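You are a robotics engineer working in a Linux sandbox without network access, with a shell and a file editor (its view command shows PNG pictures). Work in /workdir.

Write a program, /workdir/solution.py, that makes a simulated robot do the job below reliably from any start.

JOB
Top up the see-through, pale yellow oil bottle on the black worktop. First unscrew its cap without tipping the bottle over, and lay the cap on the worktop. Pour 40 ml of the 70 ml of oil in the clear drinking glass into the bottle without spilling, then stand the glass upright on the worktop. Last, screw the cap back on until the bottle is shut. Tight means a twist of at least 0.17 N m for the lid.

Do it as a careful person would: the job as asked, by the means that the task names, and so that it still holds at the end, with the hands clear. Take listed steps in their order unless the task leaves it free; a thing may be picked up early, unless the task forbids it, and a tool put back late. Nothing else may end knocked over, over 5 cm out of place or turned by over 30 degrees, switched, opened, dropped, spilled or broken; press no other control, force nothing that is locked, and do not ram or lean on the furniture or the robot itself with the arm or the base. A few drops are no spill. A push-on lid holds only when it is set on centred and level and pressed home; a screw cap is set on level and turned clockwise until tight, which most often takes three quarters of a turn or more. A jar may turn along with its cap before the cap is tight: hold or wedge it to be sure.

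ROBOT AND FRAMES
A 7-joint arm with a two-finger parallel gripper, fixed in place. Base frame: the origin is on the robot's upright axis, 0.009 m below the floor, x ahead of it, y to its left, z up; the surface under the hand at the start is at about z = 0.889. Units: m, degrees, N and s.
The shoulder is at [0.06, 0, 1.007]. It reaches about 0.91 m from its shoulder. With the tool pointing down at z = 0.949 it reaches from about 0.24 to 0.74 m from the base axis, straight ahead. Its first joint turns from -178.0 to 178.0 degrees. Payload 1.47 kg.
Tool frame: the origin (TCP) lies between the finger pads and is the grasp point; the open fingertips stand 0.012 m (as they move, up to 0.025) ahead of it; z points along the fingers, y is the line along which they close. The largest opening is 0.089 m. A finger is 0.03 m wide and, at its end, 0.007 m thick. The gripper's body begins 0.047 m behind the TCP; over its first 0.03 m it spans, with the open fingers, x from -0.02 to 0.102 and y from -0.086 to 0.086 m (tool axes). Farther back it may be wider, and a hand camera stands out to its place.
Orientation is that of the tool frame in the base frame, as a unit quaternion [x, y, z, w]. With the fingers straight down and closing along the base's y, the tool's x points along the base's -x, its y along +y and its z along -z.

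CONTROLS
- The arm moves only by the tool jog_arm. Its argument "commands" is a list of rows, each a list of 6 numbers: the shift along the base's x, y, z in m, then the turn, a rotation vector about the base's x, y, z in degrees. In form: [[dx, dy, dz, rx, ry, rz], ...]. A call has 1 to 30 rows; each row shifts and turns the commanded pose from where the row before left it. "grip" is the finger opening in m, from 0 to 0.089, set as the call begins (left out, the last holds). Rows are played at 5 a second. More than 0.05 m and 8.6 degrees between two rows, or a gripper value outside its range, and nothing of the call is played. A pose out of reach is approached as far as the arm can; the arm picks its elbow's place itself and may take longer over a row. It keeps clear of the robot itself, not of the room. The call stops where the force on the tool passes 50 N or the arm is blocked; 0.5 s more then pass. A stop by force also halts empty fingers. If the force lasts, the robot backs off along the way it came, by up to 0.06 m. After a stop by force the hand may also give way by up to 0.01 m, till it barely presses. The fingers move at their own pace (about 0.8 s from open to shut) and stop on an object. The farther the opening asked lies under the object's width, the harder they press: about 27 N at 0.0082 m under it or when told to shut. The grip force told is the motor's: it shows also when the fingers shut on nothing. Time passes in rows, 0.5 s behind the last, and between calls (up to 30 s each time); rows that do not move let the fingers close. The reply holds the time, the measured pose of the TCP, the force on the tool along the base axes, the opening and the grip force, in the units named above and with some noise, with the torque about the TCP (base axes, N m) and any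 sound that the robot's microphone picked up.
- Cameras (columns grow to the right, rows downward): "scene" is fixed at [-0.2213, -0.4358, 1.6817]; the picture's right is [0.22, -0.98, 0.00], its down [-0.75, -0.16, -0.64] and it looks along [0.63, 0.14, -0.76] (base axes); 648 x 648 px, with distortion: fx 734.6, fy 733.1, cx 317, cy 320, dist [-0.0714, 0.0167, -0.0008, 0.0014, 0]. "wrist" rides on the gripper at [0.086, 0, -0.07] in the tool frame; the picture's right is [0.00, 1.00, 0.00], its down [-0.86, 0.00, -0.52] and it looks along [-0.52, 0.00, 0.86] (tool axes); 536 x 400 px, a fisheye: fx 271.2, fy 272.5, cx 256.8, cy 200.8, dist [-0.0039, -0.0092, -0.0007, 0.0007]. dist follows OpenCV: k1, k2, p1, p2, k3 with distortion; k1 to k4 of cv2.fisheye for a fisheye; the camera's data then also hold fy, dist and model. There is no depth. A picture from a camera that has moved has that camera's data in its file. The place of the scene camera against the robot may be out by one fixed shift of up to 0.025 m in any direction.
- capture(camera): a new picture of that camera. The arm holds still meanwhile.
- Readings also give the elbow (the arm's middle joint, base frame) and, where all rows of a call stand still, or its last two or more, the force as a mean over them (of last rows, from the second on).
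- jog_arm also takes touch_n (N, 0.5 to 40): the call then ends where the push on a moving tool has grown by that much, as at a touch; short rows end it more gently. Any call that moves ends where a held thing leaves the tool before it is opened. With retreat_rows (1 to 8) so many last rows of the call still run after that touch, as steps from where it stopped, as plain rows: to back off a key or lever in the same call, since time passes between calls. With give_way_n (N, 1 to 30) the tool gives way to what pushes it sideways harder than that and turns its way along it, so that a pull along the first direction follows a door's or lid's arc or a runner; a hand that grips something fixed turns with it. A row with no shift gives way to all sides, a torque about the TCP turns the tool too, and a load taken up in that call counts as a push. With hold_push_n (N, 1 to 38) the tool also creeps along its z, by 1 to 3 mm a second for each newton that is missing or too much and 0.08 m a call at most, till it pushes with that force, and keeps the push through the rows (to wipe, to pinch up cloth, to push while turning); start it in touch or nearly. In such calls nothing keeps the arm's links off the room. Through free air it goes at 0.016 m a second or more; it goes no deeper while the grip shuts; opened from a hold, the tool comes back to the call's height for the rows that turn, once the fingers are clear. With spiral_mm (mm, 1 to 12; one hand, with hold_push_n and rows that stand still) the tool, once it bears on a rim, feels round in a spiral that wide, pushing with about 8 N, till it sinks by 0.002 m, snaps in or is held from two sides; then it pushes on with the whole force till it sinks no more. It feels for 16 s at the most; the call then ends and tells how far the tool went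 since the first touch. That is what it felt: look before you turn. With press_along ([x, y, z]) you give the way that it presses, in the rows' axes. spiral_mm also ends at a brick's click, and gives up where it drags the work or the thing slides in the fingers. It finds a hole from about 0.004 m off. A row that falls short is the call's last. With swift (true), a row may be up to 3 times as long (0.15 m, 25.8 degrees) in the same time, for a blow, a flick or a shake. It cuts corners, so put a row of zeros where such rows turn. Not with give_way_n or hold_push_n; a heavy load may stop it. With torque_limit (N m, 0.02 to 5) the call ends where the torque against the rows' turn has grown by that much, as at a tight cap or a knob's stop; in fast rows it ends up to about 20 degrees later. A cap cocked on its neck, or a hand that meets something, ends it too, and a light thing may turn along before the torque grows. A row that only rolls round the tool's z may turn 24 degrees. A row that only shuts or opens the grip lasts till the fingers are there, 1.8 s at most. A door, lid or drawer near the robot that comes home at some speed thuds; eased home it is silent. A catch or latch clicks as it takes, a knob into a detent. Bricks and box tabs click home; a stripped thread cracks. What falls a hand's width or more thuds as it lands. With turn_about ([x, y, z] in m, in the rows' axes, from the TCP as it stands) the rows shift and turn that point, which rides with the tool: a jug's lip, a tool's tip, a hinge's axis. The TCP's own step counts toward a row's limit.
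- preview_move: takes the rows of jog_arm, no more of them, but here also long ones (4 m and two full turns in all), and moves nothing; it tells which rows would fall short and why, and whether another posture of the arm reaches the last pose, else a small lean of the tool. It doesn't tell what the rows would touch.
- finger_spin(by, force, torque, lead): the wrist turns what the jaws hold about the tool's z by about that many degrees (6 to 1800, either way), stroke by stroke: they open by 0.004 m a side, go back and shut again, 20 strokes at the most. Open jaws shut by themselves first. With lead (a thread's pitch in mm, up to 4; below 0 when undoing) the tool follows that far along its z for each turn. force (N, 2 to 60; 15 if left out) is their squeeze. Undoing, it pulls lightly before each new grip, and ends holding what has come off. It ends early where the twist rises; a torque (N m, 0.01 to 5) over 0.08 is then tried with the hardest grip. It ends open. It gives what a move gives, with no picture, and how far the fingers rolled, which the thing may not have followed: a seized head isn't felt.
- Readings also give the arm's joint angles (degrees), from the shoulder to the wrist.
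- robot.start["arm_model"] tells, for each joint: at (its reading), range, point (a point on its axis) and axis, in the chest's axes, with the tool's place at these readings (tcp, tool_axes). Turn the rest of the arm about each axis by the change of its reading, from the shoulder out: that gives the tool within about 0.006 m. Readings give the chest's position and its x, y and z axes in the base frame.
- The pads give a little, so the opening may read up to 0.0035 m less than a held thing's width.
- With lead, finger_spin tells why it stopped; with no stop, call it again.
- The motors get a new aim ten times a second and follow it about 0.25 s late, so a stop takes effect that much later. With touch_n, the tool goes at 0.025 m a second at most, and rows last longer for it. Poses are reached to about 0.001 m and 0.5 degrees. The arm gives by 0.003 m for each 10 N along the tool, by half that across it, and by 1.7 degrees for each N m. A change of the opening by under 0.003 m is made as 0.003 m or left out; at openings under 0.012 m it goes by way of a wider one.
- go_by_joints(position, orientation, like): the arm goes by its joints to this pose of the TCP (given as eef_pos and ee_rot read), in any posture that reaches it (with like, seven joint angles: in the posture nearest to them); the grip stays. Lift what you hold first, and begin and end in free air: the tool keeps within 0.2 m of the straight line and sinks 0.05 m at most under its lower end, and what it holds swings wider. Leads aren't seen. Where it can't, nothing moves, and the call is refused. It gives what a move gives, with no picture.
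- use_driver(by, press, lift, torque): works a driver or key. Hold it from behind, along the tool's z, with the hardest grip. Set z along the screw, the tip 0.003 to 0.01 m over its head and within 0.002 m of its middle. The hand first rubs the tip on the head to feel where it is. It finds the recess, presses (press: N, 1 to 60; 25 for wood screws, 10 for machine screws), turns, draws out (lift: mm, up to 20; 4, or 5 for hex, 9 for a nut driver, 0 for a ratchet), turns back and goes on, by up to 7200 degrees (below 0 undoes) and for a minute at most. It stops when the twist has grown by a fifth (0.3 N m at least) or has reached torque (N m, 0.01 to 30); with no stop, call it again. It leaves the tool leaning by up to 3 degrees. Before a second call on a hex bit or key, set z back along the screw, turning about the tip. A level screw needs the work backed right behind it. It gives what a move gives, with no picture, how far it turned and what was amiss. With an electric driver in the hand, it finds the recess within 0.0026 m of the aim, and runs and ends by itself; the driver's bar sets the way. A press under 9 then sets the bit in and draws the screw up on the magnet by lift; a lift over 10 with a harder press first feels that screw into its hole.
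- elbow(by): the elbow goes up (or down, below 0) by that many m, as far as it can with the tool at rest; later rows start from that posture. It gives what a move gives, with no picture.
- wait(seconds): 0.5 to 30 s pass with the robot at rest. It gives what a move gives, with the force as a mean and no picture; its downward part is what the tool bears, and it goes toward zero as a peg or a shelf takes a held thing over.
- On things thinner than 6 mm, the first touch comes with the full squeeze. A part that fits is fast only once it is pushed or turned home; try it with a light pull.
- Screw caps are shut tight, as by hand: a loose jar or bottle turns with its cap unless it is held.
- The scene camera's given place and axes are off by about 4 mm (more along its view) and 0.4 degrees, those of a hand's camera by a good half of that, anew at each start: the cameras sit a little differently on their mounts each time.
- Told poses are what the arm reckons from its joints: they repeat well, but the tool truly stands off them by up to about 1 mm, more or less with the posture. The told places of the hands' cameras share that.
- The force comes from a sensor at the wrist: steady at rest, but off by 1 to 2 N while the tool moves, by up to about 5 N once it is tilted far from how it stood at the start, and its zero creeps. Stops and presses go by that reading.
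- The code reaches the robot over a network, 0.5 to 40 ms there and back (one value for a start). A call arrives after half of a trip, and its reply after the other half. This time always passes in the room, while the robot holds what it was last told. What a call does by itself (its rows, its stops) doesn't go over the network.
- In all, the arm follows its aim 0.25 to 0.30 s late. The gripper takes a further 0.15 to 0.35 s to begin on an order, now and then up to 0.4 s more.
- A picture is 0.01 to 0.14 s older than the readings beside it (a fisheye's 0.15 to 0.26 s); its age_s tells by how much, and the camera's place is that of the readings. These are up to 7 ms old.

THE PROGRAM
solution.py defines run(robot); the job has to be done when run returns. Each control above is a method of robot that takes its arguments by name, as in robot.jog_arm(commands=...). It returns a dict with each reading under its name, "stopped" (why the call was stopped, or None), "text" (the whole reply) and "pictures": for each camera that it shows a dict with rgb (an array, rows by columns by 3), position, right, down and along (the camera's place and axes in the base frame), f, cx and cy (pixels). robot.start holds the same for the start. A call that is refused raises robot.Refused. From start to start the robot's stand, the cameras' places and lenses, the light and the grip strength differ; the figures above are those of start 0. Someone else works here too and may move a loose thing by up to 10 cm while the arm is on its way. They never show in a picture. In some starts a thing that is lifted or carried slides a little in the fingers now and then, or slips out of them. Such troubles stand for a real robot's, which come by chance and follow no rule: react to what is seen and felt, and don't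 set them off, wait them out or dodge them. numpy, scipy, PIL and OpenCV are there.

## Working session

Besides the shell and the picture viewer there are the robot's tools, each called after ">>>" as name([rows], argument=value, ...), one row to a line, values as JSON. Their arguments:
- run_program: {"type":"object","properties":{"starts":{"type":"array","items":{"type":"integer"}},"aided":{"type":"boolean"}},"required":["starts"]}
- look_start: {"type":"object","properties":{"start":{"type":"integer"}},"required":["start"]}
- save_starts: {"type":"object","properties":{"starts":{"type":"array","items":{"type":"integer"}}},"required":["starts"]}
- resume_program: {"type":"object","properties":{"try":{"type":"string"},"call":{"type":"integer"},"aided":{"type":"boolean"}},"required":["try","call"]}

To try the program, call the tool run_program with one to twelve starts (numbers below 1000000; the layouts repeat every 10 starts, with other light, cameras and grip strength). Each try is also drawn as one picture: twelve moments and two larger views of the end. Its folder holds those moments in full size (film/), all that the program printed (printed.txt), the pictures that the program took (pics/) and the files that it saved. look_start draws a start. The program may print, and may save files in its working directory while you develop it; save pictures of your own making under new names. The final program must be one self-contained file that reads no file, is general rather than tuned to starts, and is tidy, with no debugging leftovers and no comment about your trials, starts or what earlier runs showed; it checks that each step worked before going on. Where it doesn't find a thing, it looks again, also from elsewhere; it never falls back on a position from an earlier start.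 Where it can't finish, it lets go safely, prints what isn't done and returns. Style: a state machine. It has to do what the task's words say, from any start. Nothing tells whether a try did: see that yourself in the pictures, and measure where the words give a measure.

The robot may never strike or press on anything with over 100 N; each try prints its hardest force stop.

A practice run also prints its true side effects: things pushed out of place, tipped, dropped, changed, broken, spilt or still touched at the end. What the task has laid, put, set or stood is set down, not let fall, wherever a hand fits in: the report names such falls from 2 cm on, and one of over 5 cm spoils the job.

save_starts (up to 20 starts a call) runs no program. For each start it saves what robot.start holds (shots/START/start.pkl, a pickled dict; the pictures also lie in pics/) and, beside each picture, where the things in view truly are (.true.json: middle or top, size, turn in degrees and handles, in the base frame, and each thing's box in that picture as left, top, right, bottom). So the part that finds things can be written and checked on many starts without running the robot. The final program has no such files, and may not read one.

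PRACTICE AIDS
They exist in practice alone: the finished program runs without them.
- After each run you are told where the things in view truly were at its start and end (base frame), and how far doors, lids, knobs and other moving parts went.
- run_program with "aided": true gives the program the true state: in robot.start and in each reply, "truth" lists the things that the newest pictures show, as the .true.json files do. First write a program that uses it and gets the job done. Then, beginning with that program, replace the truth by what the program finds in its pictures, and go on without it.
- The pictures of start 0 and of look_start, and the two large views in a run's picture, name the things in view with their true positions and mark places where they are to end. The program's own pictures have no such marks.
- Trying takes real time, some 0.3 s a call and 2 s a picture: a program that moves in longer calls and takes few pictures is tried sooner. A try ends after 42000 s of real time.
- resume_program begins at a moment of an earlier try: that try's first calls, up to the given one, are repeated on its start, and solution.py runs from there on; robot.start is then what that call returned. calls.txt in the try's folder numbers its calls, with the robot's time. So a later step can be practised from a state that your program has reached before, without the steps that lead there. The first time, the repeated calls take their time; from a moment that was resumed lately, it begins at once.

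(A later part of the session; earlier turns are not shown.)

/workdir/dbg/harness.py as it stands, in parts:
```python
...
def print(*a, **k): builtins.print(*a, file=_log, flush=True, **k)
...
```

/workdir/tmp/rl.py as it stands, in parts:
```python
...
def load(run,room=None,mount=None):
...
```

```bash
cd /workdir && sed -n 330,620p src/50_job.py; cat dbg/harness.py dbg/sb3.py; cat tmp/holds.py tmp/brief.sh
```

```text
        """Find the worktop, and calibrate the hand camera on its speckles."""
        arm = self.arm
        views = [arm.look(), View(self.robot.capture(camera="scene")["pictures"]["scene"])]
        for place in (HUB, None):
            room = find_room(views, WORKTOP_HEIGHT_GUESS)
            if room is None:
                arm.move(swung(arm.aim, arm.aim.p, 40.0))
                raise Setback("the worktop is not to be seen from here")
            arm.room = room
            if place:
                arm.move(Pose(place, arm.aim.r))
                views.append(arm.look())
        views = views[-1:] + self.look_round()
        calibration = calibrate(views, arm.room)
        room = calibration and find_room(views, calibration[0].p[2])
        if not room:
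            raise Setback("the views of the worktop do not agree")
        arm.room, arm.mount, self.surveyed = room, calibration[1], True
        debug_room(self)  #D
        return self.take_stock([view.place(room, arm.mount) for view in views[1:]])

    def look_round(self):
        views = [self.arm.look() for lookout in LOOKOUTS
                 if self.arm.take_posture(side_hand(*lookout), self.obstacles())]
        if len(views) < 3:
            raise Setback("the arm cannot get to its lookouts")
        return views

    def take_stock(self, views):
        """Find all things on the worktop, and go on with what is left to do."""
        for thing in (BOTTLE, GLASS, CROCK):
            pose, score = search(views, thing.shape, WORKTOP, thing.height)
            debug_seen(self, thing, pose, score)  #D
            if score < SEEN:
                raise Setback(f"the {thing.name} is not to be seen")
            self.places[thing] = pose.p
        lying = lying_cap(views)
        if not lying:
            guess = Pose([*self.places[BOTTLE][:2], SHUT_CAP_TOP])
            pose, score = locate(views, CAP.shape, guess, 0.006 * np.eye(3))
            debug_seen(self, CAP, pose, score)  #D
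            if score < SEEN or pose.p[2] < BOTTLE.height:
                raise Setback("the cap is not to be seen")
            self.places[CAP] = pose.p
            return self.tighten if self.topped_up else self.loosen
        self.places[CAP], self.cap_axis = lying
        in_reach = any(self.arm.can_follow(way, self.obstacles(CAP)) for way in self.ways_to_cap())
        if self.cap_axis[2] < 0.5 or not in_reach or self.spare_room(CAP, lying[0]) < -0.015:
            return self.fetch_cap
        return self.take_cap if self.topped_up else self.reach_glass

    def loosen(self):
        """One anticlockwise stroke."""
        arm = self.arm
        first, last = self.headings(TURNING_PITCH)
        tare = self.grasp_cap_on_bottle(first)
        loaded = self.stroke(last - first, self.push, tare)
        twist = self.release_cap() - loaded
        print('   twist', twist, 'push', self.push, 'turned', self.turned)  #D
        if twist > SLIP_LEVER * self.push:
            self.push = SEAL_PRESS + 2
            raise Setback("the bottle turns along with its cap")
        self.push, self.turned = TURNING_PRESS, self.turned + last - first
        return self.lift_cap if self.turned > 330 else self.loosen

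    def lift_cap(self):
        """Lift the cap off, unless the bottle's weight still hangs on it."""
        arm = self.arm
        tare = self.grasp_cap_on_bottle(np.mean(self.headings(TURNING_PITCH)))
        self.take_hold(CAP)
        seat = arm.aim
        for rise in (0.004, 0.01, 0.025):
            arm.move(seat.shifted(rise * UP), stride=0.002)
            weight = (tare - arm.feel(self.places[CAP])[0])[2]
            debug_state(self, 'lift', weight, tare)  #D
            if weight > 0.7:
                arm.move(seat, stride=0.002)
                self.let_go()
                if self.turned > 900:
                    raise Setback("the cap does not come off")
                return self.loosen
        return self.lay_cap

    def lay_cap(self):
        self.look()
        self.set_down(CAP_SPOT)
        self.back_off()
        self.find(CAP)
        return self.take_cap if self.topped_up else self.reach_glass

    def fetch_cap(self):
        """Bring a fallen cap to a free place; unless it is upright, roll it over by a quarter."""
        arm, top, axis = self.arm, self.places[CAP], self.cap_axis

        def askew(heading):
            return abs(ahead(heading + 90) @ axis) > 0.1

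        def awkwardness(way):
            heading, pitch = way
            return askew(heading), PINCH_PITCHES.index(pitch), -ahead(heading) @ ahead(75.0)

        arm.grip(OPEN_AT_FALLEN_CAP)
        headings = heading_of(axis) + np.arange(0, 360, 15)
        ways = sorted(itertools.product(headings, PINCH_PITCHES), key=awkwardness)
        backs = (0.0, 0.02, 0.05)
        plans = ([standoff(cap_pinch(top, *way), back, 0.045), cap_pinch(top, *way)]
                 for way in ways for back in backs)
        heading, pitch = ways[self.begin(plans, CAP, slack=SLACK) // len(backs)]
        above = arm.aim
        arm.creep(cap_pinch(top, heading, pitch))
        if arm.grip(0.0) < 0.7 * CAP.height:
            raise Setback("the fingers missed the cap")
        self.held = CAP
        self.note_hold(Pose(top * (1, 1, 0.5)))
        arm.move(above, stride=0.008)
        if axis[2] < 0.5 and pitch == STEEP_PITCH and not askew(heading):
            pitch = LOW_PITCH
        ways = itertools.product(self.free_spots(ROLLING_SPOT), GRASP_HEADINGS + (heading,))
        self.begin(([cap_pinch(*way, pitch).shifted(height * UP) for height in (0.03, 0.005)]
                    for way in ways), slack=SLACK)
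        arm.lower(0.04)
        self.places[CAP] = np.r_[arm.pose.apply(self.hold.p)[:2], CAP.height]
        self.let_go(OPEN_AT_FALLEN_CAP)
        return self.recover

    def reach_glass(self):
        arm = self.arm
        arm.grip(OPEN)
        grasps = (glass_grasp(self.places[GLASS], h) for h in GRASP_HEADINGS)
        self.begin(([standoff(g, 0.07, 0.1), standoff(g, 0.07, 0), g] for g in grasps), GLASS)
        heading = arm.aim.heading
        self.find(GLASS)
        grasp = glass_grasp(self.places[GLASS], heading)
        arm.move(standoff(grasp, 0.06, 0.03), grasp, stride=0.012)
        return self.gauge

    def gauge(self):
        """With the open fingers round the standing glass, read how much oil is in it."""
        readings = [np.nan]
        for _ in range(6):
            self.arm.rest(1.5)
            view = self.look()
            self.sight(GLASS, [view], level(0.012))
            readings.append(oil_in(view, self.places[GLASS]))
            if abs(readings[-1] - readings[-2]) < 1.0:
                break
        else:
            raise Setback("the oil's level is not to be seen")
        self.oil = oil = np.mean(readings[-2:])
        if self.oil_before is None:
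            self.oil_before = oil
        print('   oil', oil, 'poured', self.poured, 'tilt', self.tilt_reached)  #D
        if not self.topped_up:
            return self.lift_glass
        self.back_off()
        return self.take_cap

    def lift_glass(self):
        arm = self.arm
        arm.move(glass_grasp(self.places[GLASS], arm.aim.heading), stride=0.005)
        self.shut_on(GLASS)
        self.take_hold(GLASS)
        arm.move(arm.aim.shifted(0.04 * UP), stride=0.008)
        self.look()
        return self.pour

    def pour(self):
        """Tip the glass as far as leaves the right amount in it."""
        arm = self.arm
        wanted = self.oil_before - OIL_WANTED
        final = tilt_keeping(wanted)
        if self.tilt_reached is not None:
            final += np.clip(self.tilt_reached - tilt_keeping(self.oil), 0, 4)
        brim = tilt_keeping(self.oil) - 5
        options = list(itertools.product((0.06, 0.0), POURING_WAYS))
        plans = ([standoff(self.pouring(way, 0), back, 0)]
                 + [self.pouring(way, tilt) for tilt in (0, 25, 42, final)]
                 for back, way in options)
        _, way = options[self.begin(plans, BOTTLE)]
        views = [self.find(BOTTLE, OPEN_BOTTLE)]
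        arm.move(*(self.pouring(way, tilt) for tilt in (0, 25, 42)), stride=0.006, swing=2.5)
        views.append(self.find(BOTTLE, OPEN_BOTTLE))
        self.sight(BOTTLE, views, level(0.005), OPEN_BOTTLE)
        arm.move(self.pouring(way, brim), stride=0.003, swing=1.0)
        try:
            for step, tilt in enumerate(np.linspace(brim, final, int(final - brim) + 2)[1:]):
                if step % 6 == 0:
                    self.look()
                self.tip(way, tilt)
            arm.rest(5.0)
            self.tilt_reached = final
        finally:
            arm.move(*(self.pouring(way, tilt) for tilt in (50, 42, 25, 0)),
                     stride=0.008, swing=2.5)
        return self.stand_glass

    def stand_glass(self):
        self.set_down(self.places[GLASS])
        return self.gauge

    def take_cap(self):
        arm = self.arm
        arm.grip(OPEN_AT_CAP)
        self.begin(self.ways_to_cap(), CAP)
        heading = arm.aim.heading
        self.find(CAP)
        arm.move(cap_grasp(self.places[CAP] + 0.005 * UP, heading, LOW_PITCH), stride=0.01)
        self.sight(CAP, [arm.look()], level(0.008))
        arm.move(cap_grasp(self.places[CAP], heading, LOW_PITCH), stride=0.002)
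        self.shut_on(CAP)
        self.take_hold(CAP)
        arm.move(arm.aim.shifted(0.04 * UP), stride=0.008)
        self.look()
        return self.seat_cap

    def seat_cap(self):
        """Hook the tipped cap's skirt behind the neck, level it, and lower it onto the thread."""
        arm = self.arm
        heading = np.mean(self.headings(LOW_PITCH))

        def at_mouth(forward, aside, up, tip):
            offset = forward * ahead(heading) + aside * ahead(heading + 90) + up * UP
            tipped = Pose(self.places[BOTTLE] + offset, turn(tip * ahead(heading - 90)))
            return tipped @ self.carrying(CAP.height * UP, heading)

        self.begin(([at_mouth(-back, 0, 0.01, 0), at_mouth(0, 0, 0.01, 15)] for back in STANDOFFS),
                   BOTTLE)
        self.find(BOTTLE, OPEN_BOTTLE)
        for aside in (0.0, 0.002, -0.002):
            arm.move(at_mouth(-0.06, 0, 0.01, 0), stride=0.01)
            self.find(BOTTLE, OPEN_BOTTLE)
            arm.move(at_mouth(-0.004, aside, 0.01, 15), stride=0.008, swing=3.0)
            self.look()
            arm.move(at_mouth(-0.004, aside, 0.006, 15), stride=0.002)
            arm.lower(0.01)
            up = (arm.pose @ self.hold).apply(-CAP.height * UP)[2] - BOTTLE.height + 0.001
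            arm.move(at_mouth(-0.004, aside, up, 15), at_mouth(0.003, aside, up, 15),
                     at_mouth(0.002, aside, up - 0.003, 0), stride=0.001, swing=2.0)
            landed = arm.lower(0.014)
            top = arm.pose.apply(self.hold.p)
            debug_state(self, 'landed', np.r_[up, top], 0)  #D
            if landed and top[2] < BOTTLE.height + CAP.height - 0.005:
                self.places[CAP] = np.r_[top[:2], self.shut_top + THREAD_RISE]
                self.let_go(OPEN_AT_CAP)
                self.push, self.turned, self.twist = TURNING_PRESS, 0.0, 0.0
                return self.tighten
            arm.move(arm.aim.shifted(0.016 * UP), stride=0.004)
        raise Setback("the cap does not go over the neck")

    def tighten(self):
        """One clockwise stroke. The last ones are pressed hard; the bottle's slip limits them."""
        first, last = self.headings(TURNING_PITCH)
        sealing, firm = self.push > TURNING_PRESS, self.twist > TIGHT_TWIST
        if sealing:
            last = min(last, first + (20 if firm else 35))
        tare = self.grasp_cap_on_bottle(last)
        self.twist = self.stroke(first - last, self.push, tare) - self.release_cap()
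        self.turned += last - first
        print('   twist', self.twist, 'push', self.push, 'turned', self.turned, 'rise', self.places[CAP][2] - self.shut_top)  #D
        binds = self.twist > (TIGHT_TWIST if firm else SLIP_LEVER * self.push)
        if binds and sealing:
            if self.turned < 200 and self.places[CAP][2] > self.shut_top + THREAD_RISE / 2:
                print("The cap sits cocked on the neck; it comes off again.")
                self.turned = 0.0
                return self.loosen
            self.tight = True
            return self.withdraw
        if binds or self.turned > 230:
            self.push = SEAL_PRESS - 2
        if self.turned > 900:
            raise Setback("the cap does not get tight")
        return self.tighten

    def recover(self):
        """Get clear, and look where everything is now."""
        self.recoveries += 1
        if self.recoveries > 16:
            return self.withdraw
        if not self.surveyed:
            return self.survey
        self.get_clear()
        return self.take_stock(self.look_round())

    def withdraw(self):
        if self.surveyed:
            self.get_clear()
        self.arm.look(); debug_seen(self, CAP, Pose(self.places[CAP]), 0)  #D


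def run(robot):
    Job(robot).run()


# ---- debug harness (not part of the final program) ----
import builtins, pickle, time, traceback
np.set_printoptions(precision=4, suppress=True, linewidth=220)
_log = open("log.txt", "w")
def print(*a, **k): builtins.print(*a, file=_log, flush=True, **k)
class Spy:
    def __init__(s, robot):
        s.r = robot; s.start = robot.start; s.Refused = robot.Refused; s.n = 0; s.rec = []; s.tag = ''
        s.keep('start', {}, robot.start); s.true = None
        if RESUME:
            import base64; a = pickle.loads(base64.b64decode(RESUME))[3]; s.start = dict(a['reply'], arm_model=a['model']); s.rec[0].pop('arm_model', 0)
        elif 'truth' in robot.start:
            T = {t['name']: t for t in robot.start['truth']}
            if 'olive oil bottle' in T and 'table glass' in T:
                b = T['olive oil bottle']; o = np.array(b['centre']); o[2] = b['foot_top_z'][0]
                g = np.array(T['table glass']['centre']) - o
                s.true = Pose(o, turn((heading_of(g) - heading_of([-.1605, -.2247])) * UP)) @ Pose([-.333, .092, 0])
    def keep(s, name, k, r):
        d = {a: b for a, b in r.items() if a != 'pictures'}; d.update(call=name, args=k, n=s.n, tag=s.tag); s.rec.append(d); s.last = r
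    def __getattr__(s, name):
        def f(**k):
            r = getattr(s.r, name)(**k); s.n += 1; s.keep(name, k, r)
            if r.get('stopped') and not any(x in k for x in ('touch_n', 'torque_limit', 'spiral_mm')): print('   !! call', s.n, name, 'stopped:', r['stopped'])
            if r.get('sound'): print('   !! call', s.n, 'sound', r['sound'])
            return r
        return f
    def save(s): pickle.dump(s.rec, open('rec.pkl', 'wb'))
_run = run
def run(robot):
    global SPY
    SPY = Spy(robot); t = time.process_time()
    try: _run(SPY)
    except Exception: print(traceback.format_exc()); builtins.print('EXCEPTION')
    finally: SPY.save(); print('calls', SPY.n, 'clock', SPY.last.get('clock'), 'cpu', round(time.process_time() - t))
DEBUG_SETBACKS = globals().get('DEBUG_SETBACKS', 0)
RESUME = globals().get('RESUME'); STOP_AT = globals().get('STOP_AT'); STATES = {}
THINGS = {t.name: t for t in (BOTTLE, GLASS, CAP, CROCK)}
def _plain(x):
    if isinstance(x, Pose): return ('Pose', x.p, x.r)
    if isinstance(x, Thing): return ('Thing', x.name)
    if isinstance(x, dict): return {_plain(k): _plain(v) for k, v in x.items() if not (isinstance(k, str) and k in ('robot', 'arm', 'pictures'))}
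    return x.copy() if isinstance(x, np.ndarray) else x
def _rich(x):
    if isinstance(x, tuple) and x and isinstance(x[0], str): return Pose(x[1], x[2]) if x[0] == 'Pose' else THINGS[x[1]]
    if isinstance(x, dict): return {_rich(k): _rich(v) for k, v in x.items()}
    return x
def debug_enter(job, state):
    global RESUME
    if RESUME:
        import base64; n, name, j, a = pickle.loads(base64.b64decode(RESUME)); RESUME = None
        job.__dict__.update(_rich(j)); job.arm.__dict__.update(_rich(a)); state = getattr(job, name); SPY.n = n; SPY.rec[0] = dict(job.arm.reply, **SPY.rec[0], arm_model=job.arm.model); SPY.rec[0]['n'] = n; debug_room(job)
    print(f"[{state.__name__}] call {SPY.n} t {job.arm.reply['clock']} wall {time.time() - WALL:.0f}"); SPY.tag = state.__name__
    STATES[SPY.n] = (SPY.n, state.__name__, _plain(job.__dict__), _plain(job.arm.__dict__)); pickle.dump(STATES, open('states.pkl', 'wb'))
    if state.__name__ == STOP_AT: raise SystemError('debug stop')
    return state
WALL = time.time()
Pose.tilt = property(lambda s: float(np.degrees(np.arccos(np.clip(s.r[2, 2], -1, 1)))))
NAMES = {'bottle': 'olive oil bottle', 'glass': 'table glass', 'cap': 'lid', 'crock': 'wooden lid'}
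def _truth():
    for r in SPY.rec[::-1]:
        if r['call'] in ('capture', 'start'): return {t['name']: t for t in r.get('truth', [])}
def mm(v): return (1000 * np.asarray(v)).round(1)
def debug_room(job):
    a = job.arm; pickle.dump((a.room.p, a.room.r, a.mount.p, a.mount.r), open('cal.pkl', 'wb'))
    print('   mount', mm(a.mount.p), 'room', a.room.p, round(heading_of(a.room.r[:, 0]), 1), 'err', SPY.true and Pose().step_to(SPY.true.inv() @ a.room))
def debug_seen(job, thing, pose, score, hand=None):
    t = _truth().get(NAMES[thing.name]); o = ''
    SPY.rec[-1].setdefault('seen', []).append((thing.name, pose.p.copy(), pose.r, score))
    if t:
        c = job.arm.room.inv().apply(t['centre']); o = f"err {mm(pose.apply(-thing.height / 2 * UP * (thing.name != 'crock')) - c)} tilt {pose.tilt:.1f}/{t['tilt']} yaw {t['yaw']}"
        if thing.name == 'cap' and 'olive oil bottle' in _truth(): o += f" rel {(t['yaw'] - _truth()['olive oil bottle']['yaw']) % 360}"
    print(f"   {SPY.n} {'held' if hand else 'seen'} {thing.name} {mm(hand.inv().apply(pose.p) if hand else pose.p)} s{score:.2f}", o)
def debug_state(job, tag, x, tare):
    a = job.arm; print(f"   {SPY.n} {tag} {np.round(x, 4)} p {mm(a.pose.p)} F {(a.force - tare).round(1)} Mz {a.reply['moment'][2]} op {a.opening} J {a.joints.round()}")
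DEBUG_SETBACKS = 8
import sys,re,glob,pickle
for d in sorted(glob.glob('/workdir/runs/'+sys.argv[1]+'*')):
    rec={r['n']:r for r in pickle.load(open(d+'/rec.pkl','rb'))};o=[];last={}
    for l in open(d+'/log.txt'):
        m=re.search(r'(\d+) held (\w+) \[(.*?)\]',l)
        if m:
            p=[float(x) for x in m[3].split()];q=last.get(m[2])
            if q is None or max(abs(a-b) for a,b in zip(p,q))>1.5: o.append(f"{m[1]}:{m[2]}({p[0]},{p[2]})op{rec[int(m[1])-1]['opening']*1000:.1f}");last[m[2]]=p
    print(d.split('/')[-1],' '.join(o))
#!/bin/bash
# brief.sh N : condensed logs of the last N tries
for d in $(ls -d /workdir/runs/* | tail -${1:-1}); do echo "== $(basename $d)"; python3 - $d/log.txt <<'P'
import sys,re
o=[];worst={}
for l in open(sys.argv[1]):
    l=l.strip()
    m=re.match(r'(\d+) (seen|held) (\w+) .* s([\d.]+)(?: err \[(.*?)\])?',l)
    if m:
        if float(m[4])>0:
            k=m[2]+' '+m[3];e=max(abs(float(x)) for x in m[5].split()) if m[5] else 0
            if e<100: w=worst.setdefault(k,[1,0,0,0]);w[:2]=min(w[:2],[float(m[4]),int(m[1])]);w[2:]=max(w[2:],[e,int(m[1])])
        last=m[1];continue
    if re.match(r'\d+ (turn|lift)|elbow|oil score|mount|landed',l):continue
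    m=re.match(r'twist (\S+) push (\S+)',l)
    if m:o.append(f'{float(m[1]):.2f}/{float(m[2]):.0f}');continue
    m=re.match(r'\[(\w+)\] call (\d+)',l)
    if m:
        if not any(x.startswith('['+m[1]) for x in [y for y in o if y[0]=='['][-1:]):o.append(f'[{m[1]}@{m[2]}]')
        continue
    m=re.match(r'oil (\S+) poured (\S+)',l)
    if m:o.append(f'oil {float(m[1]):.1f}');continue
    m=re.match(r'\d+ landed (\[.*?\])',l)
    if m:o.append('landed'+' '.join(m[1].split()));continue
    o.append('slid@'+last if l=='SLID' else '<'+l[:140]+'>')
print(' '.join(o));print('   min score@call/max err@call:','; '.join(f'{k} {w[0]}@{w[1]}/{w[2]}@{w[3]}' for k,w in worst.items()))
P
done
```

```bash
cd /workdir && python3 tmp/holds.py 026; ls -d runs/026*; grep -n -A14 'lift_glass\]' runs/026_start119/log.txt | head -120
```

```text
026_start100 206:cap(-1.7,10.1)op33.3 239:glass(32.2,-9.5)op54.7 242:glass(28.8,-7.1)op54.7 282:glass(32.4,-8.3)op54.1 368:glass(44.7,-16.0)op52.5 435:cap(-6.5,8.8)op33.3
026_start103 216:cap(-1.7,12.3)op33.2 249:glass(44.8,-16.7)op53.2 256:glass(49.2,-14.3)op52.0 317:cap(-5.1,11.2)op33.2 323:cap(-6.0,8.8)op33.2
026_start110 210:cap(-1.5,9.9)op33.2 243:glass(44.9,-14.0)op53.2 310:cap(-6.3,9.4)op33.2
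026_start111 209:cap(-0.5,8.4)op33.2 241:glass(32.6,-9.8)op54.8 284:glass(32.2,-8.0)op54.3 327:glass(44.9,-15.2)op52.4 333:glass(50.2,-13.5)op52.1 366:glass(56.7,-12.0)op50.8 393:cap(-6.1,10.2)op33.2
026_start112 203:cap(-2.4,11.8)op33.2 237:glass(45.2,-17.6)op53.2 304:cap(-5.6,11.4)op33.2
026_start113 210:cap(-1.7,10.9)op33.1 243:glass(44.3,-15.0)op53.5 309:cap(-5.4,11.0)op33.1
026_start114 210:cap(0.1,12.6)op33.1 246:glass(43.9,-15.1)op53.6 314:cap(-5.4,10.8)op33.1
026_start115 208:cap(-1.4,9.4)op33.2 244:glass(44.5,-16.6)op53.2 248:glass(31.3,-9.4)op54.8 291:glass(44.9,-16.9)op52.8 357:cap(-5.3,10.3)op33.2
026_start116 211:cap(-0.5,11.6)op33.3 245:glass(44.1,-15.7)op53.6 312:cap(-5.9,10.6)op33.3
026_start117 206:cap(-1.1,11.3)op33.3 239:glass(45.1,-16.0)op53.3 306:cap(-5.6,11.0)op33.3
026_start118 219:cap(-0.8,10.4)op33.1 252:glass(45.0,-14.7)op52.6 255:glass(47.6,-13.9)op51.8 258:glass(52.6,-11.7)op51.5 292:glass(64.8,-10.7)op50.0 319:cap(-5.4,9.5)op33.1
026_start119 212:cap(-1.1,11.1)op33.1 256:glass(31.9,-8.8)op54.9 259:glass(30.3,-7.5)op54.9 305:glass(32.4,-8.4)op54.3 391:glass(44.4,-15.2)op52.8 394:glass(47.3,-14.0)op52.4 458:cap(-5.8,9.1)op33.1
runs/026_start100
runs/026_start103
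runs/026_start110
runs/026_start111
runs/026_start112
runs/026_start113
runs/026_start114
runs/026_start115
runs/026_start116
runs/026_start117
runs/026_start118
runs/026_start119
77:[lift_glass] call 248 t 354.4 wall 735
78-   253 seen glass [ 163.3 -323.8   89.5] s0.67 
79-   256 held glass [31.9  0.4 -8.8] s0.63 
80-   SLID
81-lift_glass: the glass has slid too far in the fingers to pour from
82-[recover] call 256 t 363.2 wall 772
83-   259 held glass [30.3  1.7 -7.5] s0.69 
84-   SLID
85-   landed [ 0.1647 -0.3229  0.0946] [-0.3449  0.5011  0.    ]
86-   280 seen bottle [321.3 -99.  218. ] s0.65 
87-   280 seen glass [ 166.9 -311.7   89.5] s0.72 
88-   280 seen crock [143.  -81.9  86.5] s0.59 
89-   lying [ 0.3571 -0.2406  0.008 ] 0.8674721309116908 [ 0.3545 -0.2411  0.017 ] 8.698796154646557 0.8270797184535436
90-[reach_glass] call 280 t 397.2 wall 867
91-   284 seen glass [ 167.  -312.6   89.5] s0.72 
--
103:[lift_glass] call 297 t 431.8 wall 916
104-   302 seen glass [ 167.8 -312.9   89.5] s0.67 
105-   305 held glass [32.4  1.3 -8.4] s0.70 
106-   SLID
107-lift_glass: the glass has slid too far in the fingers to pour from
108-[recover] call 305 t 441.1 wall 948
109-   308 held glass [32.8  1.  -8.5] s0.72 
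110-   landed [ 0.1678 -0.3117  0.0908] [-0.4291 -0.2754  0.    ]
111-   329 seen bottle [321.5 -98.9 218. ] s0.66 
112-   329 seen glass [ 169.3 -309.5   89.5] s0.72 
113-   329 seen crock [142.9 -82.1  86.5] s0.59 
114-   lying [ 0.3574 -0.2405  0.008 ] 0.8666364397321429 [ 0.3547 -0.2411  0.017 ] 11.36501396008267 0.8288477761404854
115-[reach_glass] call 329 t 475.8 wall 1021
116-   333 seen glass [ 169.4 -310.3   89.5] s0.72 
117-   333 seen glass [ 169.4 -310.4   89.5] s0.72 
--
124:[lift_glass] call 340 t 503.9 wall 1060
125-   345 seen glass [ 170.  -310.2   89.5] s0.68 
126-   348 held glass [33.3  1.6 -9. ] s0.69 
127-   SLID
128-lift_glass: the glass has slid too far in the fingers to pour from
129-[recover] call 348 t 512.7 wall 1100
130-   351 held glass [32.4  1.1 -8.4] s0.70 
131-   SLID
132-   landed [ 0.1695 -0.3083  0.0913] [-0.2902 -0.4193 -0.1   ]
133-   372 seen bottle [321.2 -99.1 218. ] s0.65 
134-   372 seen glass [ 169.6 -303.3   89.5] s0.71 
135-   372 seen crock [142.8 -82.1  86.5] s0.59 
136-   lying [ 0.357  -0.2405  0.008 ] 0.8662972586495535 [ 0.3542 -0.2411  0.017 ] 12.625836878849551 0.8284244537353516
137-[reach_glass] call 372 t 547.4 wall 1188
138-   376 seen glass [ 169.8 -304.5   89.5] s0.71 
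--
146:[lift_glass] call 383 t 575.1 wall 1228
147-   388 seen glass [ 171.7 -303.4   89.5] s0.69 
148-   391 held glass [ 44.4   0.9 -15.2] s0.72 
149-[pour] call 391 t 583.5 wall 1250
150-   394 held glass [ 47.3   1.4 -14. ] s0.52 
151-   SLID
152-   394 seen bottle [321.5 -99.4 218. ] s0.58 
153-   394 seen bottle [321.5 -99.4 218. ] s0.58 
154-   397 held glass [ 47.6   1.1 -14. ] s0.56 
155-   397 seen bottle [322.  -98.3 218. ] s0.46 
156-   397 seen bottle [322.  -98.2 218. ] s0.46 
157-   397 seen bottle [322.  -98.9 218. ] s0.51 
158-   400 held glass [ 47.5   1.  -13.8] s0.53 
159-   408 held glass [ 47.4   1.2 -13.5] s0.53 
160-   416 held glass [ 47.5   1.  -13.7] s0.52 
```

```bash
cd /workdir && cat tmp/rl.py; for s in 100 111; do echo == $s; grep -A6 'lift_glass\]' runs/026_start$s/log.txt; done
```

```text
from core import *
import lib,pickle,glob,time,sys,os
np.set_printoptions(precision=4,suppress=True,linewidth=220)
class Rb: pass
Pose.tilt = property(lambda s: float(np.degrees(np.arccos(np.clip(s.r[2, 2], -1, 1)))))
def truth_room(i):
    d,T,o,R=lib.start(i%10)
    g=np.array(T['table glass']['centre'])-o
    return Pose(o,turn((heading_of(g)-heading_of([-.1605,-.2247]))*UP))@Pose([-.333,.092,0])
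def load(run,room=None,mount=None):
    d='/workdir/runs/'+run;rec=pickle.load(open(d+'/rec.pkl','rb'));rb=Rb();rb.start=rec[0];arm=Arm(rb)
    arm.room=room or truth_room(int(run.split('start')[1]));arm.mount=mount or Pose();V=[]
    F=sorted(glob.glob(d+'/pics/*_wrist.png'),key=lambda f:int(f.split('/')[-1].split('_')[0]))
    F=F[len(F)-sum(r['call']=='capture' and r['args']['camera']=='wrist' for r in rec):]
    for r in rec:
        if r['call']=='capture' and r['args']['camera']=='wrist':
            f=F.pop(0)
            v=arm.view(lib.loadpic(f));v.tag=r['tag'];v.n=r['n'];v.tool=arm.room@arm.pose;v.opening=arm.opening;v.truth={t['name']:t for t in r.get('truth',[])};V.append(v)
        elif 'eef_pos' in r: arm.reply=r
    return arm,rec,V
def draw(v,P,size=450,g=1.6,pad=20):
    P=[v.project(p) if p.shape[-1]==3 else p[p[:,0]!=0] for p in P];A=np.vstack(P)
    mid=(A.max(0)+A.min(0))/2;s=size/((A.max(0)-A.min(0)).max()+pad)
    x,y=np.meshgrid(np.arange(size),np.arange(size));im=np.clip(g*cv2.remap(v.rgb,((x-size/2)/s+mid[0]).astype('f'),((y-size/2)/s+mid[1]).astype('f'),cv2.INTER_CUBIC),0,255).astype(np.uint8)
    for k,p in enumerate(P):
        for q in (p-mid)*s+size/2: cv2.circle(im,tuple(np.round(q).astype(int)),1,[(255,0,0),(0,255,255),(255,0,255),(0,0,255)][k%4],-1)
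    return im
def rings(c,L,n=10): return [np.array([c[0],c[1],z])+r*ahead(np.arange(0,360,float(n))) for r,z in L]
def sheet(L,n,f='a.png'):
    L=list(L)
    while len(L)%n:L.append(L[0]*0)
    cv2.imwrite('/workdir/tmp/'+f,np.vstack([np.hstack(L[i:i+n]) for i in range(0,len(L),n)])[...,::-1])
def cal(run,n=6):
    arm,rec,V=load(run);f=f'/workdir/runs/{run}/cal.pkl';f='/workdir/tmp/cal_'+run+'.pkl'
    if not os.path.exists(f):
        rm,m=calibrate(V[:n],arm.room);pickle.dump((rm.p,rm.r,m.p,m.r),open(f,'wb'))
    a=pickle.load(open(f,'rb'));arm.room=Pose(*a[:2]);arm.mount=Pose(*a[2:])
    for v in V:v.place(arm.room,arm.mount);v.hand=arm.room.inv()@v.tool
    return arm,rec,V
def job(run):
    a=pickle.load(open(f'/workdir/runs/{run}/cal.pkl','rb'));arm,rec,V=load(run,Pose(*a[:2]),Pose(*a[2:]))
    for v in V: v.hand=arm.room.inv()@v.tool;v.seen=rec[v.n-rec[0]['n']].get('seen',[])
    return arm,rec,{v.n:v for v in V}
def true_top(arm,v,name,h):
    return arm.room.inv().apply(v.truth[name]['centre'])+h/2*UP
def show(v,sh,p,size=430,g=1.5): return draw(v,[outline(v,e,p.p[None],p.r[None,:,2])[0] for e in sh],size,g)
A=lambda a,b,s=.1:np.arange(a,b,s)/1000
def scan(V,mk,c,rs,zs):
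    S=np.array([likeness(V,[mk(r)],np.array([[c[0],c[1],z] for z in zs]),np.tile(UP,(len(zs),1))) for r in rs])
    i,j=np.unravel_index(S.argmax(),S.shape);return f'({1000*rs[i]:.1f},{1000*zs[j]:.1f} s{S.max():.2f})'
== 100
[lift_glass] call 231 t 318.7 wall 657
   236 seen glass [ 159.1 -323.7   89.5] s0.71 
   239 held glass [32.2 -1.2 -9.5] s0.65 
   SLID
lift_glass: the glass has slid too far in the fingers to pour from
[recover] call 239 t 327.6 wall 686
   242 held glass [28.8  0.4 -7.1] s0.74 
--
[lift_glass] call 274 t 387.1 wall 791
   279 seen glass [ 161.5 -318.6   89.5] s0.70 
   282 held glass [32.4  0.3 -8.3] s0.70 
   SLID
lift_glass: the glass has slid too far in the fingers to pour from
[recover] call 282 t 395.3 wall 825
   285 held glass [32.3  0.3 -8.7] s0.72 
--
[lift_glass] call 317 t 456.4 wall 932
   322 seen glass [ 160.9 -317.8   89.5] s0.69 
   325 held glass [32.4  0.  -8.8] s0.71 
   SLID
lift_glass: the glass has slid too far in the fingers to pour from
[recover] call 325 t 465.2 wall 965
   328 held glass [32.6  0.2 -9.1] s0.73 
--
[lift_glass] call 360 t 526.8 wall 1074
   365 seen glass [ 161.1 -316.8   89.5] s0.71 
   368 held glass [ 44.7   0.5 -16. ] s0.72 
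[pour] call 368 t 535.0 wall 1094
   371 held glass [ 44.4   0.5 -15.5] s0.52 
   371 seen bottle [ 326.  -102.6  218. ] s0.54 
   371 seen bottle [ 326.  -102.6  218. ] s0.54 
== 111
[lift_glass] call 233 t 322.1 wall 687
   238 seen glass [ 161.9 -322.    89.5] s0.70 
   241 held glass [32.6  1.9 -9.8] s0.63 
   SLID
lift_glass: the glass has slid too far in the fingers to pour from
[recover] call 241 t 330.9 wall 710
   244 held glass [32.5  1.8 -9.6] s0.65 
--
[lift_glass] call 276 t 390.7 wall 825
   281 seen glass [ 160.3 -308.6   89.5] s0.70 
   284 held glass [32.2  0.4 -8. ] s0.71 
   SLID
lift_glass: the glass has slid too far in the fingers to pour from
[recover] call 284 t 399.5 wall 862
   287 held glass [32.6  0.4 -7.9] s0.72 
--
[lift_glass] call 319 t 461.6 wall 973
   324 seen glass [ 163.  -305.2   89.5] s0.68 
   327 held glass [ 44.9   0.4 -15.2] s0.72 
[pour] call 327 t 469.6 wall 992
   330 held glass [ 44.8   0.7 -15.1] s0.49 
   330 seen bottle [324.5 -96.7 218. ] s0.56 
   330 seen bottle [324.5 -96.7 218. ] s0.56 
```

```bash
cd /workdir && python3 - <<'P'
import pickle,numpy as np
for s,rs in ((119,[(248,257),(297,306),(383,392)]),(100,[(231,240),(360,369)]),(110,[(235,244)]),(115,[(236,249)])):
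    rec={r['n']:r for r in pickle.load(open(f'runs/026_start{s}/rec.pkl','rb'))}
    print('==',s)
    for a,b in rs:
        for n in range(a,b):
            r=rec[n]
            if 'eef_pos' not in r: print(n,r['call']);continue
            print(n,r['call'],r['args'].get('grip',''),len(r['args'].get('commands',[])),r['clock'],r['eef_pos'],'op',r['opening'],'gf',r['grip_force'],'F',r.get('mean force',r['ft_force']),r['moment'],r.get('sound',''))
        print()
P
```

```text
== 119
248 capture
249 jog_arm  1 355.5 [0.3816, 0.2703, 0.9199] op 0.0884 gf 0.1 F [0.0, -0.2, -0.4] [0.06, 0.03, -0.03] 
250 jog_arm 0.0 1 357.4 [0.3817, 0.2703, 0.9199] op 0.0532 gf 25.8 F [-0.1, -0.22, -0.28] [0.09, 0.0, -0.04] 
251 wait  0 358.5 [0.3817, 0.2703, 0.9199] op 0.0532 gf 25.2 F [-0.24, -0.36, -0.31] [0.09, -0.01, -0.04] 
252 wait  0 359.7 [0.3817, 0.2703, 0.9199] op 0.0532 gf 25.5 F [-0.25, -0.38, -0.33] [0.06, -0.02, -0.04] 
253 capture
254 jog_arm  6 362.1 [0.3821, 0.2708, 0.9599] op 0.0549 gf 25.0 F [0.0, -0.4, -2.3] [0.03, 0.01, -0.04] 
255 wait  0 363.2 [0.3821, 0.2708, 0.9599] op 0.0549 gf 25.2 F [-0.05, -0.45, -2.31] [0.02, 0.0, -0.05] 
256 capture

297 capture
298 jog_arm  1 432.9 [0.3759, 0.2823, 0.92] op 0.0884 gf 0.0 F [0.0, -0.3, -0.2] [0.03, 0.02, -0.02] 
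299 jog_arm 0.0 1 434.9 [0.3759, 0.2823, 0.92] op 0.0528 gf 25.9 F [0.0, -0.25, -0.22] [0.05, 0.05, -0.04] 
300 wait  0 436.1 [0.3759, 0.2823, 0.92] op 0.0528 gf 25.7 F [0.05, -0.24, -0.18] [0.07, 0.05, -0.04] 
301 wait  0 437.2 [0.3759, 0.2823, 0.92] op 0.0528 gf 26.0 F [0.08, -0.23, -0.17] [0.07, 0.06, -0.03] 
302 capture
303 jog_arm  6 439.9 [0.3756, 0.2827, 0.9594] op 0.0543 gf 25.1 F [-0.2, -0.2, -2.6] [0.06, 0.05, -0.05] 
304 wait  0 441.1 [0.3756, 0.2827, 0.9595] op 0.0543 gf 25.3 F [-0.14, -0.27, -2.55] [0.06, 0.05, -0.05] 
305 capture

383 capture
384 jog_arm  1 576.2 [0.3725, 0.2901, 0.9194] op 0.0888 gf 0.2 F [0.1, -0.4, 0.0] [0.02, -0.01, -0.02] 
385 jog_arm 0.0 1 578.3 [0.373, 0.2905, 0.9196] op 0.0528 gf 25.1 F [0.1, -0.48, 0.13] [0.02, -0.04, -0.04] 
386 wait  0 579.4 [0.373, 0.2905, 0.9196] op 0.0528 gf 25.4 F [0.02, -0.61, 0.1] [0.02, -0.04, -0.04] 
387 wait  0 580.6 [0.373, 0.2905, 0.9196] op 0.0528 gf 25.6 F [-0.03, -0.61, 0.06] [0.01, -0.04, -0.04] 
388 capture
389 jog_arm  6 582.4 [0.373, 0.2902, 0.9592] op 0.0528 gf 24.8 F [0.0, -0.4, -2.4] [0.03, 0.02, -0.04] 
390 wait  0 583.5 [0.373, 0.2903, 0.9588] op 0.0528 gf 25.4 F [0.05, -0.34, -2.45] [0.03, 0.03, -0.02] 
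391 capture

== 100
231 capture
232 jog_arm  1 319.6 [0.4356, 0.2666, 0.9264] op 0.0888 gf 0.1 F [-0.4, 0.1, -0.2] [0.0, -0.01, -0.04] 
233 jog_arm 0.0 1 321.7 [0.4357, 0.2667, 0.9264] op 0.0531 gf 27.5 F [-0.47, 0.04, -0.04] [0.01, -0.05, -0.05] 
234 wait  0 322.8 [0.4357, 0.2667, 0.9264] op 0.0531 gf 27.5 F [-0.68, -0.16, -0.05] [-0.01, -0.06, -0.07] 
235 wait  0 323.9 [0.4357, 0.2667, 0.9264] op 0.0531 gf 27.7 F [-0.72, -0.14, -0.05] [0.0, -0.05, -0.07] 
236 capture
237 jog_arm  6 326.5 [0.4349, 0.2668, 0.9671] op 0.0547 gf 28.0 F [-0.2, 0.0, -2.7] [0.05, 0.03, -0.03] 
238 wait  0 327.6 [0.4349, 0.2668, 0.967] op 0.0547 gf 27.6 F [-0.14, -0.05, -2.61] [0.03, 0.02, -0.03] 
239 capture

360 capture
361 jog_arm  1 527.9 [0.4327, 0.2736, 0.9272] op 0.0888 gf 0.0 F [-0.1, 0.0, 0.1] [-0.03, 0.01, -0.01] 
362 jog_arm 0.0 1 529.9 [0.4326, 0.2737, 0.927] op 0.0525 gf 27.9 F [-0.01, -0.01, -0.14] [0.01, 0.02, 0.03] 
363 wait  0 531.0 [0.4326, 0.2737, 0.927] op 0.0525 gf 27.7 F [0.08, 0.05, -0.22] [0.02, 0.07, 0.02] 
364 wait  0 532.1 [0.4326, 0.2737, 0.927] op 0.0525 gf 27.6 F [0.11, 0.08, -0.23] [0.01, 0.08, 0.02] 
365 capture
366 jog_arm  6 533.9 [0.4324, 0.2742, 0.9667] op 0.0525 gf 27.6 F [0.1, -0.2, -2.6] [0.04, 0.04, -0.01] 
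367 wait  0 535.0 [0.4325, 0.2742, 0.9667] op 0.0525 gf 27.9 F [0.15, -0.28, -2.63] [0.04, 0.04, 0.0] 
368 capture

== 110
235 capture
236 jog_arm  1 322.2 [0.437, 0.2668, 0.9267] op 0.0888 gf 0.1 F [-0.3, -0.5, 0.2] [-0.01, -0.02, -0.01] 
237 jog_arm 0.0 1 324.1 [0.437, 0.2667, 0.9267] op 0.0532 gf 27.4 F [-0.38, -0.61, 0.39] [0.0, -0.06, -0.01] 
238 wait  0 325.3 [0.437, 0.2667, 0.9267] op 0.0532 gf 27.2 F [-0.46, -0.65, 0.39] [0.0, -0.05, 0.0] 
239 wait  0 326.4 [0.437, 0.2667, 0.9267] op 0.0532 gf 28.2 F [-0.48, -0.65, 0.41] [0.0, -0.06, -0.01] 
240 capture
241 jog_arm  6 328.1 [0.4371, 0.2662, 0.9665] op 0.0532 gf 27.8 F [0.0, -0.6, -2.2] [0.01, 0.01, 0.02] 
242 wait  0 329.3 [0.4369, 0.2664, 0.9673] op 0.0532 gf 27.2 F [-0.06, -0.36, -2.05] [-0.01, -0.01, 0.02] 
243 capture

== 115
236 capture
237 jog_arm  1 325.6 [0.3233, 0.3273, 0.9291] op 0.0889 gf 0.1 F [0.1, -0.1, -0.1] [0.01, 0.02, -0.02] 
238 jog_arm 0.0 1 327.7 [0.3234, 0.3275, 0.9292] op 0.0532 gf 27.5 F [0.25, 0.0, 0.13] [-0.06, 0.01, -0.03] 
239 wait  0 328.8 [0.3234, 0.3275, 0.9292] op 0.0532 gf 27.6 F [0.27, -0.07, 0.05] [-0.04, 0.03, -0.02] 
240 wait  0 329.9 [0.3234, 0.3275, 0.9292] op 0.0532 gf 27.7 F [0.27, -0.06, 0.06] [-0.06, 0.01, -0.02] 
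241 capture
242 jog_arm  6 331.7 [0.3234, 0.3273, 0.9698] op 0.0532 gf 27.3 F [0.2, -0.2, -2.3] [0.01, 0.03, -0.01] 
243 wait  0 332.9 [0.3232, 0.3274, 0.9695] op 0.0532 gf 27.2 F [0.26, -0.24, -2.23] [0.02, 0.03, -0.04] 
244 capture
245 jog_arm  17 338.9 [0.1856, 0.491, 1.1096] op 0.0548 gf 27.8 F [0.2, 0.1, -2.7] [0.07, 0.05, 0.01] 
246 elbow  0 339.9 [0.1858, 0.4907, 1.1088] op 0.0548 gf 28.3 F [0.3, -0.1, -2.3] [0.02, 0.03, 0.02] 
247 wait  0 341.0 [0.1858, 0.4906, 1.1089] op 0.0548 gf 28.1 F [0.17, -0.14, -2.13] [0.01, 0.02, 0.0] 
248 capture
```

```bash
cd /workdir && ls runs/026_start119 runs/023_start103; cat runs/026_start119/printed.txt; tmp/brief.sh 12 | grep -v 'min score' | cut -c1-700
```

```text
runs/023_start103:
cal.pkl
calls.txt
film
film.png
log.txt
pics
printed.txt
rec.pkl
solution.py
states.pkl

runs/026_start119:
cal.pkl
calls.txt
film
film.png
log.txt
pics
printed.txt
rec.pkl
solution.py
states.pkl
== 026_start100
[survey@0] <lying [ 0.1614 -0.336   0.008 ] 0.6003233324579832 [ 0.1695 -0.3364  0.017 ] 138.30494709543476 0.5494976806640625> [loosen@21] 0.13/36 -0.08/22 -0.03/22 0.05/22 0.01/22 -0.01/22 [lift_cap@183] [lay_cap@204] [reach_glass@219] [gauge@225] oil 70.4 [lift_glass@231] slid@239 <lift_glass: the glass has slid too far in the fingers to pour from> [recover@239] slid@242 <lying [ 0.3326 -0.2339  0.008 ] 0.8734089987618583 [ 0.33   -0.2343  0.017 ] 16.541419512788515 0.8134990692138672> [reach_glass@263] [gauge@268] oil 70.5 [lift_glass@274] slid@282 <lift_glass: the glass has slid too far in the fingers to pour from> [recover@282] <lying [ 0.3326 -0.2337  0.008 ] 0.8732090541294643 [ 0.33
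== 026_start103
[survey@0] <lying [ 0.1505 -0.3262  0.008 ] 0.5344734191894531 [ 0.0006 -0.4676  0.017 ] 2.7480881799964325 0.5438559940883092> [loosen@21] 0.03/36 0.03/22 -0.01/22 0.06/22 0.05/22 0.04/22 [lift_cap@193] [lay_cap@214] slid@223 [reach_glass@229] [gauge@235] oil 70.2 [lift_glass@241] [pour@249] slid@256 [stand_glass@287] [gauge@293] oil 32.1 [take_cap@300] [seat_cap@317] slid@323 landed[ 0.0005 0.3223 -0.0972 0.2255] [tighten@331] -0.01/22 0.03/22 0.04/22 0.06/22 0.29/34 [withdraw@462] <The bottle is shut, with 38 ml poured in.> <calls 467 clock None cpu 46>
== 026_start110
[survey@0] <lying [ 0.1644 -0.3356  0.008 ] 0.5567994228629178 [ 0.1711 -0.3348  0.017 ] 149.8281131771773 0.5482408796037946> [loosen@21] 0.08/36 0.09/22 0.05/22 -0.02/22 -0.01/22 0.04/22 [lift_cap@187] [lay_cap@208] [reach_glass@223] [gauge@229] oil 70.2 [lift_glass@235] [pour@243] [stand_glass@280] [gauge@286] oil 30.7 [take_cap@293] [seat_cap@310] landed[-0.0009 0.3195 -0.0925 0.2245] [tighten@324] -0.01/22 0.02/22 -0.04/22 0.00/22 0.42/34 [withdraw@457] <The bottle is shut, with 40 ml poured in.> <calls 462 clock None cpu 37>
== 026_start111
[survey@0] <lying [ 0.1659 -0.3346  0.008 ] 0.5470275282859802 [ 0.1721 -0.3327  0.017 ] 161.0893955357144 0.5241208212716238> [loosen@21] 0.12/36 0.05/22 0.04/22 0.03/22 0.03/22 0.01/22 [lift_cap@186] [lay_cap@207] [reach_glass@221] [gauge@227] oil 70.2 [lift_glass@233] slid@241 <lift_glass: the glass has slid too far in the fingers to pour from> [recover@241] <lying [ 0.3302 -0.2266  0.008 ] 0.8753887176513672 [ 0.3282 -0.2276  0.017 ] 14.570494951609076 0.8186171940394811> [reach_glass@265] [gauge@270] oil 70.5 [lift_glass@276] slid@284 <lift_glass: the glass has slid too far in the fingers to pour from> [recover@284] <lying [ 0.3302 -0.2266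  0.008 ] 0.8759519304547991 [ 0.3279 -0.2274  0
== 026_start112
[survey@0] <lying [ 0.1605 -0.341   0.008 ] 0.5576040094549005 [ 0.1702 -0.3393  0.017 ] 152.74808817999644 0.5427550179617745> [loosen@21] 0.04/36 0.02/22 0.02/22 0.01/22 0.02/22 0.01/22 [lift_cap@180] [lay_cap@201] slid@211 [reach_glass@217] [gauge@223] oil 70.9 [lift_glass@229] slid@237 [pour@237] [stand_glass@274] [gauge@280] oil 30.5 [take_cap@287] [seat_cap@304] landed[ 0.0001 0.3199 -0.0997 0.2247] [tighten@318] 0.00/22 0.04/22 0.02/22 -0.00/22 0.22/34 0.30/34 [withdraw@478] <The bottle is shut, with 40 ml poured in.> <calls 483 clock None cpu 39>
== 026_start113
[survey@0] <lying [ 0.1562 -0.3296  0.008 ] 0.549914063525801 [ 0.1636 -0.3294  0.017 ] 142.64943863037624 0.522957029796782> [loosen@21] 0.09/36 -0.05/22 0.01/22 0.01/22 0.07/22 -0.01/22 [lift_cap@187] [lay_cap@208] [reach_glass@223] [gauge@229] oil 70.5 [lift_glass@235] [pour@243] slid@246 [stand_glass@279] [gauge@285] oil 29.2 [take_cap@292] [seat_cap@309] slid@312 landed[-0.0009 0.3207 -0.0956 0.224 ] [tighten@323] -0.09/22 0.01/22 0.03/22 -0.03/22 0.18/34 0.38/34 [withdraw@476] <The bottle is shut, with 41 ml poured in.> <calls 481 clock None cpu 39>
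== 026_start114
[survey@0] <lying [ 0.1647 -0.3367  0.008 ] 0.5414823716686618 [ 0.1695 -0.3354  0.017 ] 152.46220172952897 0.5527554889057957> [loosen@21] 0.05/36 0.04/22 0.02/22 0.00/22 0.01/22 0.02/22 [lift_cap@187] [lay_cap@208] [reach_glass@226] [gauge@232] oil 70.2 [lift_glass@238] slid@246 [pour@246] slid@253 [stand_glass@284] [gauge@290] oil 31.0 [take_cap@297] [seat_cap@314] landed[-0.0004 0.3238 -0.0997 0.2243] [tighten@328] -0.02/22 0.02/22 -0.00/22 0.00/22 0.31/34 [withdraw@451] <The bottle is shut, with 39 ml poured in.> <calls 456 clock None cpu 44>
== 026_start115
[survey@0] <lying [ 0.1663 -0.3342  0.008 ] 0.5236466204533812 [ 0.174  -0.3349  0.017 ] 151.14576283811783 0.538530026949369> [loosen@21] 0.07/36 -0.01/22 0.04/22 0.02/22 -0.00/22 0.01/22 [lift_cap@185] [lay_cap@206] [reach_glass@224] [gauge@230] oil 70.4 [lift_glass@236] [pour@244] slid@248 <pour: the glass has slid too far in the fingers to pour from> [recover@248] <lying [ 0.3305 -0.231   0.008 ] 0.892644282749721 [ 0.3286 -0.2316  0.017 ] 11.859779120890266 0.8311785016741071> [reach_glass@272] [gauge@277] oil 70.2 [lift_glass@283] [pour@291] slid@294 slid@297 slid@308 slid@324 [stand_glass@327] slid@330 [gauge@333] oil 29.4 [take_cap@340] [seat_cap@357] landed[-0.0012 0.3227 -0.0955 0.
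== 026_start116
[survey@0] <lying [ 0.1677 -0.3384  0.008 ] 0.5437950491905212 [ 0.1744 -0.3381  0.017 ] 161.64010042620285 0.5551460728500829> [loosen@21] 0.13/36 0.06/22 -0.00/22 -0.02/22 0.04/22 0.02/22 [lift_cap@188] [lay_cap@209] slid@211 [reach_glass@225] [gauge@231] oil 70.5 [lift_glass@237] [pour@245] slid@252 [stand_glass@282] [gauge@288] oil 29.0 [take_cap@295] [seat_cap@312] landed[ 0.0001 0.3239 -0.0989 0.2242] [tighten@327] 0.01/22 -0.01/22 -0.03/22 0.00/22 0.24/34 [withdraw@451] <The bottle is shut, with 42 ml poured in.> <calls 456 clock None cpu 43>
== 026_start117
[survey@0] <lying [ 0.1628 -0.3361  0.008 ] 0.5718258539835612 [ 0.1746 -0.3416  0.017 ] 116.9090299965168 0.5378779054598044> [loosen@21] 0.04/36 0.03/22 0.02/22 -0.03/22 0.03/22 -0.02/22 [lift_cap@183] [lay_cap@204] [reach_glass@219] [gauge@225] oil 71.3 [lift_glass@231] slid@239 [pour@239] [stand_glass@276] [gauge@282] oil 32.5 [take_cap@289] [seat_cap@306] landed[-0.0006 0.3255 -0.0962 0.2245] [tighten@320] 0.02/22 0.04/22 0.05/22 0.08/22 0.32/34 [withdraw@453] <The bottle is shut, with 39 ml poured in.> <calls 458 clock None cpu 40>
== 026_start118
[survey@0] <lying [ 0.1554 -0.3241  0.008 ] 0.5589575944123445 [ 0.1499 -0.3265  0.017 ] 14.57421619798082 0.541527339390346> [loosen@18] 0.08/36 0.07/22 0.05/22 0.03/22 -0.00/22 0.04/22 [lift_cap@196] [lay_cap@217] [reach_glass@232] [gauge@238] oil 70.2 [lift_glass@244] slid@252 [pour@252] slid@255 slid@258 [stand_glass@289] slid@292 [gauge@295] oil 31.2 [take_cap@302] [seat_cap@319] landed[-0.0002 0.3254 -0.0971 0.2245] [tighten@333] 0.03/22 0.04/22 -0.00/22 0.00/22 0.24/34 [withdraw@462] <The bottle is shut, with 39 ml poured in.> <calls 468 clock None cpu 34>
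== 026_start119
[survey@0] <lying [ 0.1665 -0.3357  0.008 ] 0.5457858716027212 [ 0.1705 -0.3356  0.017 ] 143.32673354677752 0.5445463461954085> [loosen@21] 0.02/36 0.04/22 -0.02/22 -0.03/22 0.06/22 0.06/22 [lift_cap@189] [lay_cap@210] <!! call 219 jog_arm stopped: stopped in row 11: the held thing left the tool; the commanded pose is now the measured one> <lay_cap: stopped in row 11: the held thing left the tool; the commanded pose is now the measured one> [recover@219] <lying [ 0.3571 -0.2403  0.008 ] 0.8658421652657645 [ 0.3546 -0.2409  0.017 ] 11.96948637301049 0.8304144723074777> [reach_glass@237] [gauge@242] oil 70.7 [lift_glass@248] slid@256 <lift_glass: the glass has slid too far in the fingers to po
```

```bash
cd /workdir && cat tmp/ed.py; tail -5 runs/026_start119/calls.txt; grep -n -i 'sound\|thud' runs/026_start119/calls.txt runs/026_start119/log.txt | head; cat tmp/touch.py; df -h /workdir | tail -1; du -sh runs
```

```text
def sub(s,a,b):
    assert a in s,a
    return s.replace(a,b)
def between(s,a,b,new):
    i=s.index(a);j=s.index(b,i+1);return s[:i]+new+s[j:]
class F:
    def __init__(s,n):
        import glob;s.f=glob.glob('/workdir/src/'+n+'*')[0] if n[0].isdigit() else n;s.s=open(s.f).read()
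    def sub(s,a,b): s.s=sub(s.s,a,b);open(s.f,'w').write(s.s);return s
    def between(s,a,b,n): s.s=between(s.s,a,b,n);open(s.f,'w').write(s.s);return s
623 925.1 s jog_arm
624 927.1 s jog_arm
625 930.7 s jog_arm
626 931.8 s wait
627 931.8 s capture
# force jumps in states that should be free of contact
from rl import *
for run in sorted(sum([glob.glob(f'/workdir/runs/{p}*') for p in sys.argv[1:]],[])):
    rec=pickle.load(open(run+'/rec.pkl','rb'));R=[r for r in rec if 'ft_force' in r];o=[]
    for a,b in zip(R,R[1:]):
        if b['tag'] in('loosen','tighten','survey','recover','withdraw'):continue
        d=norm(np.array(b['ft_force'])-a['ft_force'])
        if d>1.6 and norm(np.array(b['ft_force']))>norm(np.array(a['ft_force'])) or b['tag']=='pour' and d>1.2:o.append(f"{b['tag']}@{b['n']}{'T' if 'touch_n' in b['args'] else 'G' if 'grip' in b['args'] else ''}:{d:.0f}")
    print(run.split('/')[-1][9:],*o)
/dev/vda        252G  2.6G   79G   4% /
1.1G	runs
```

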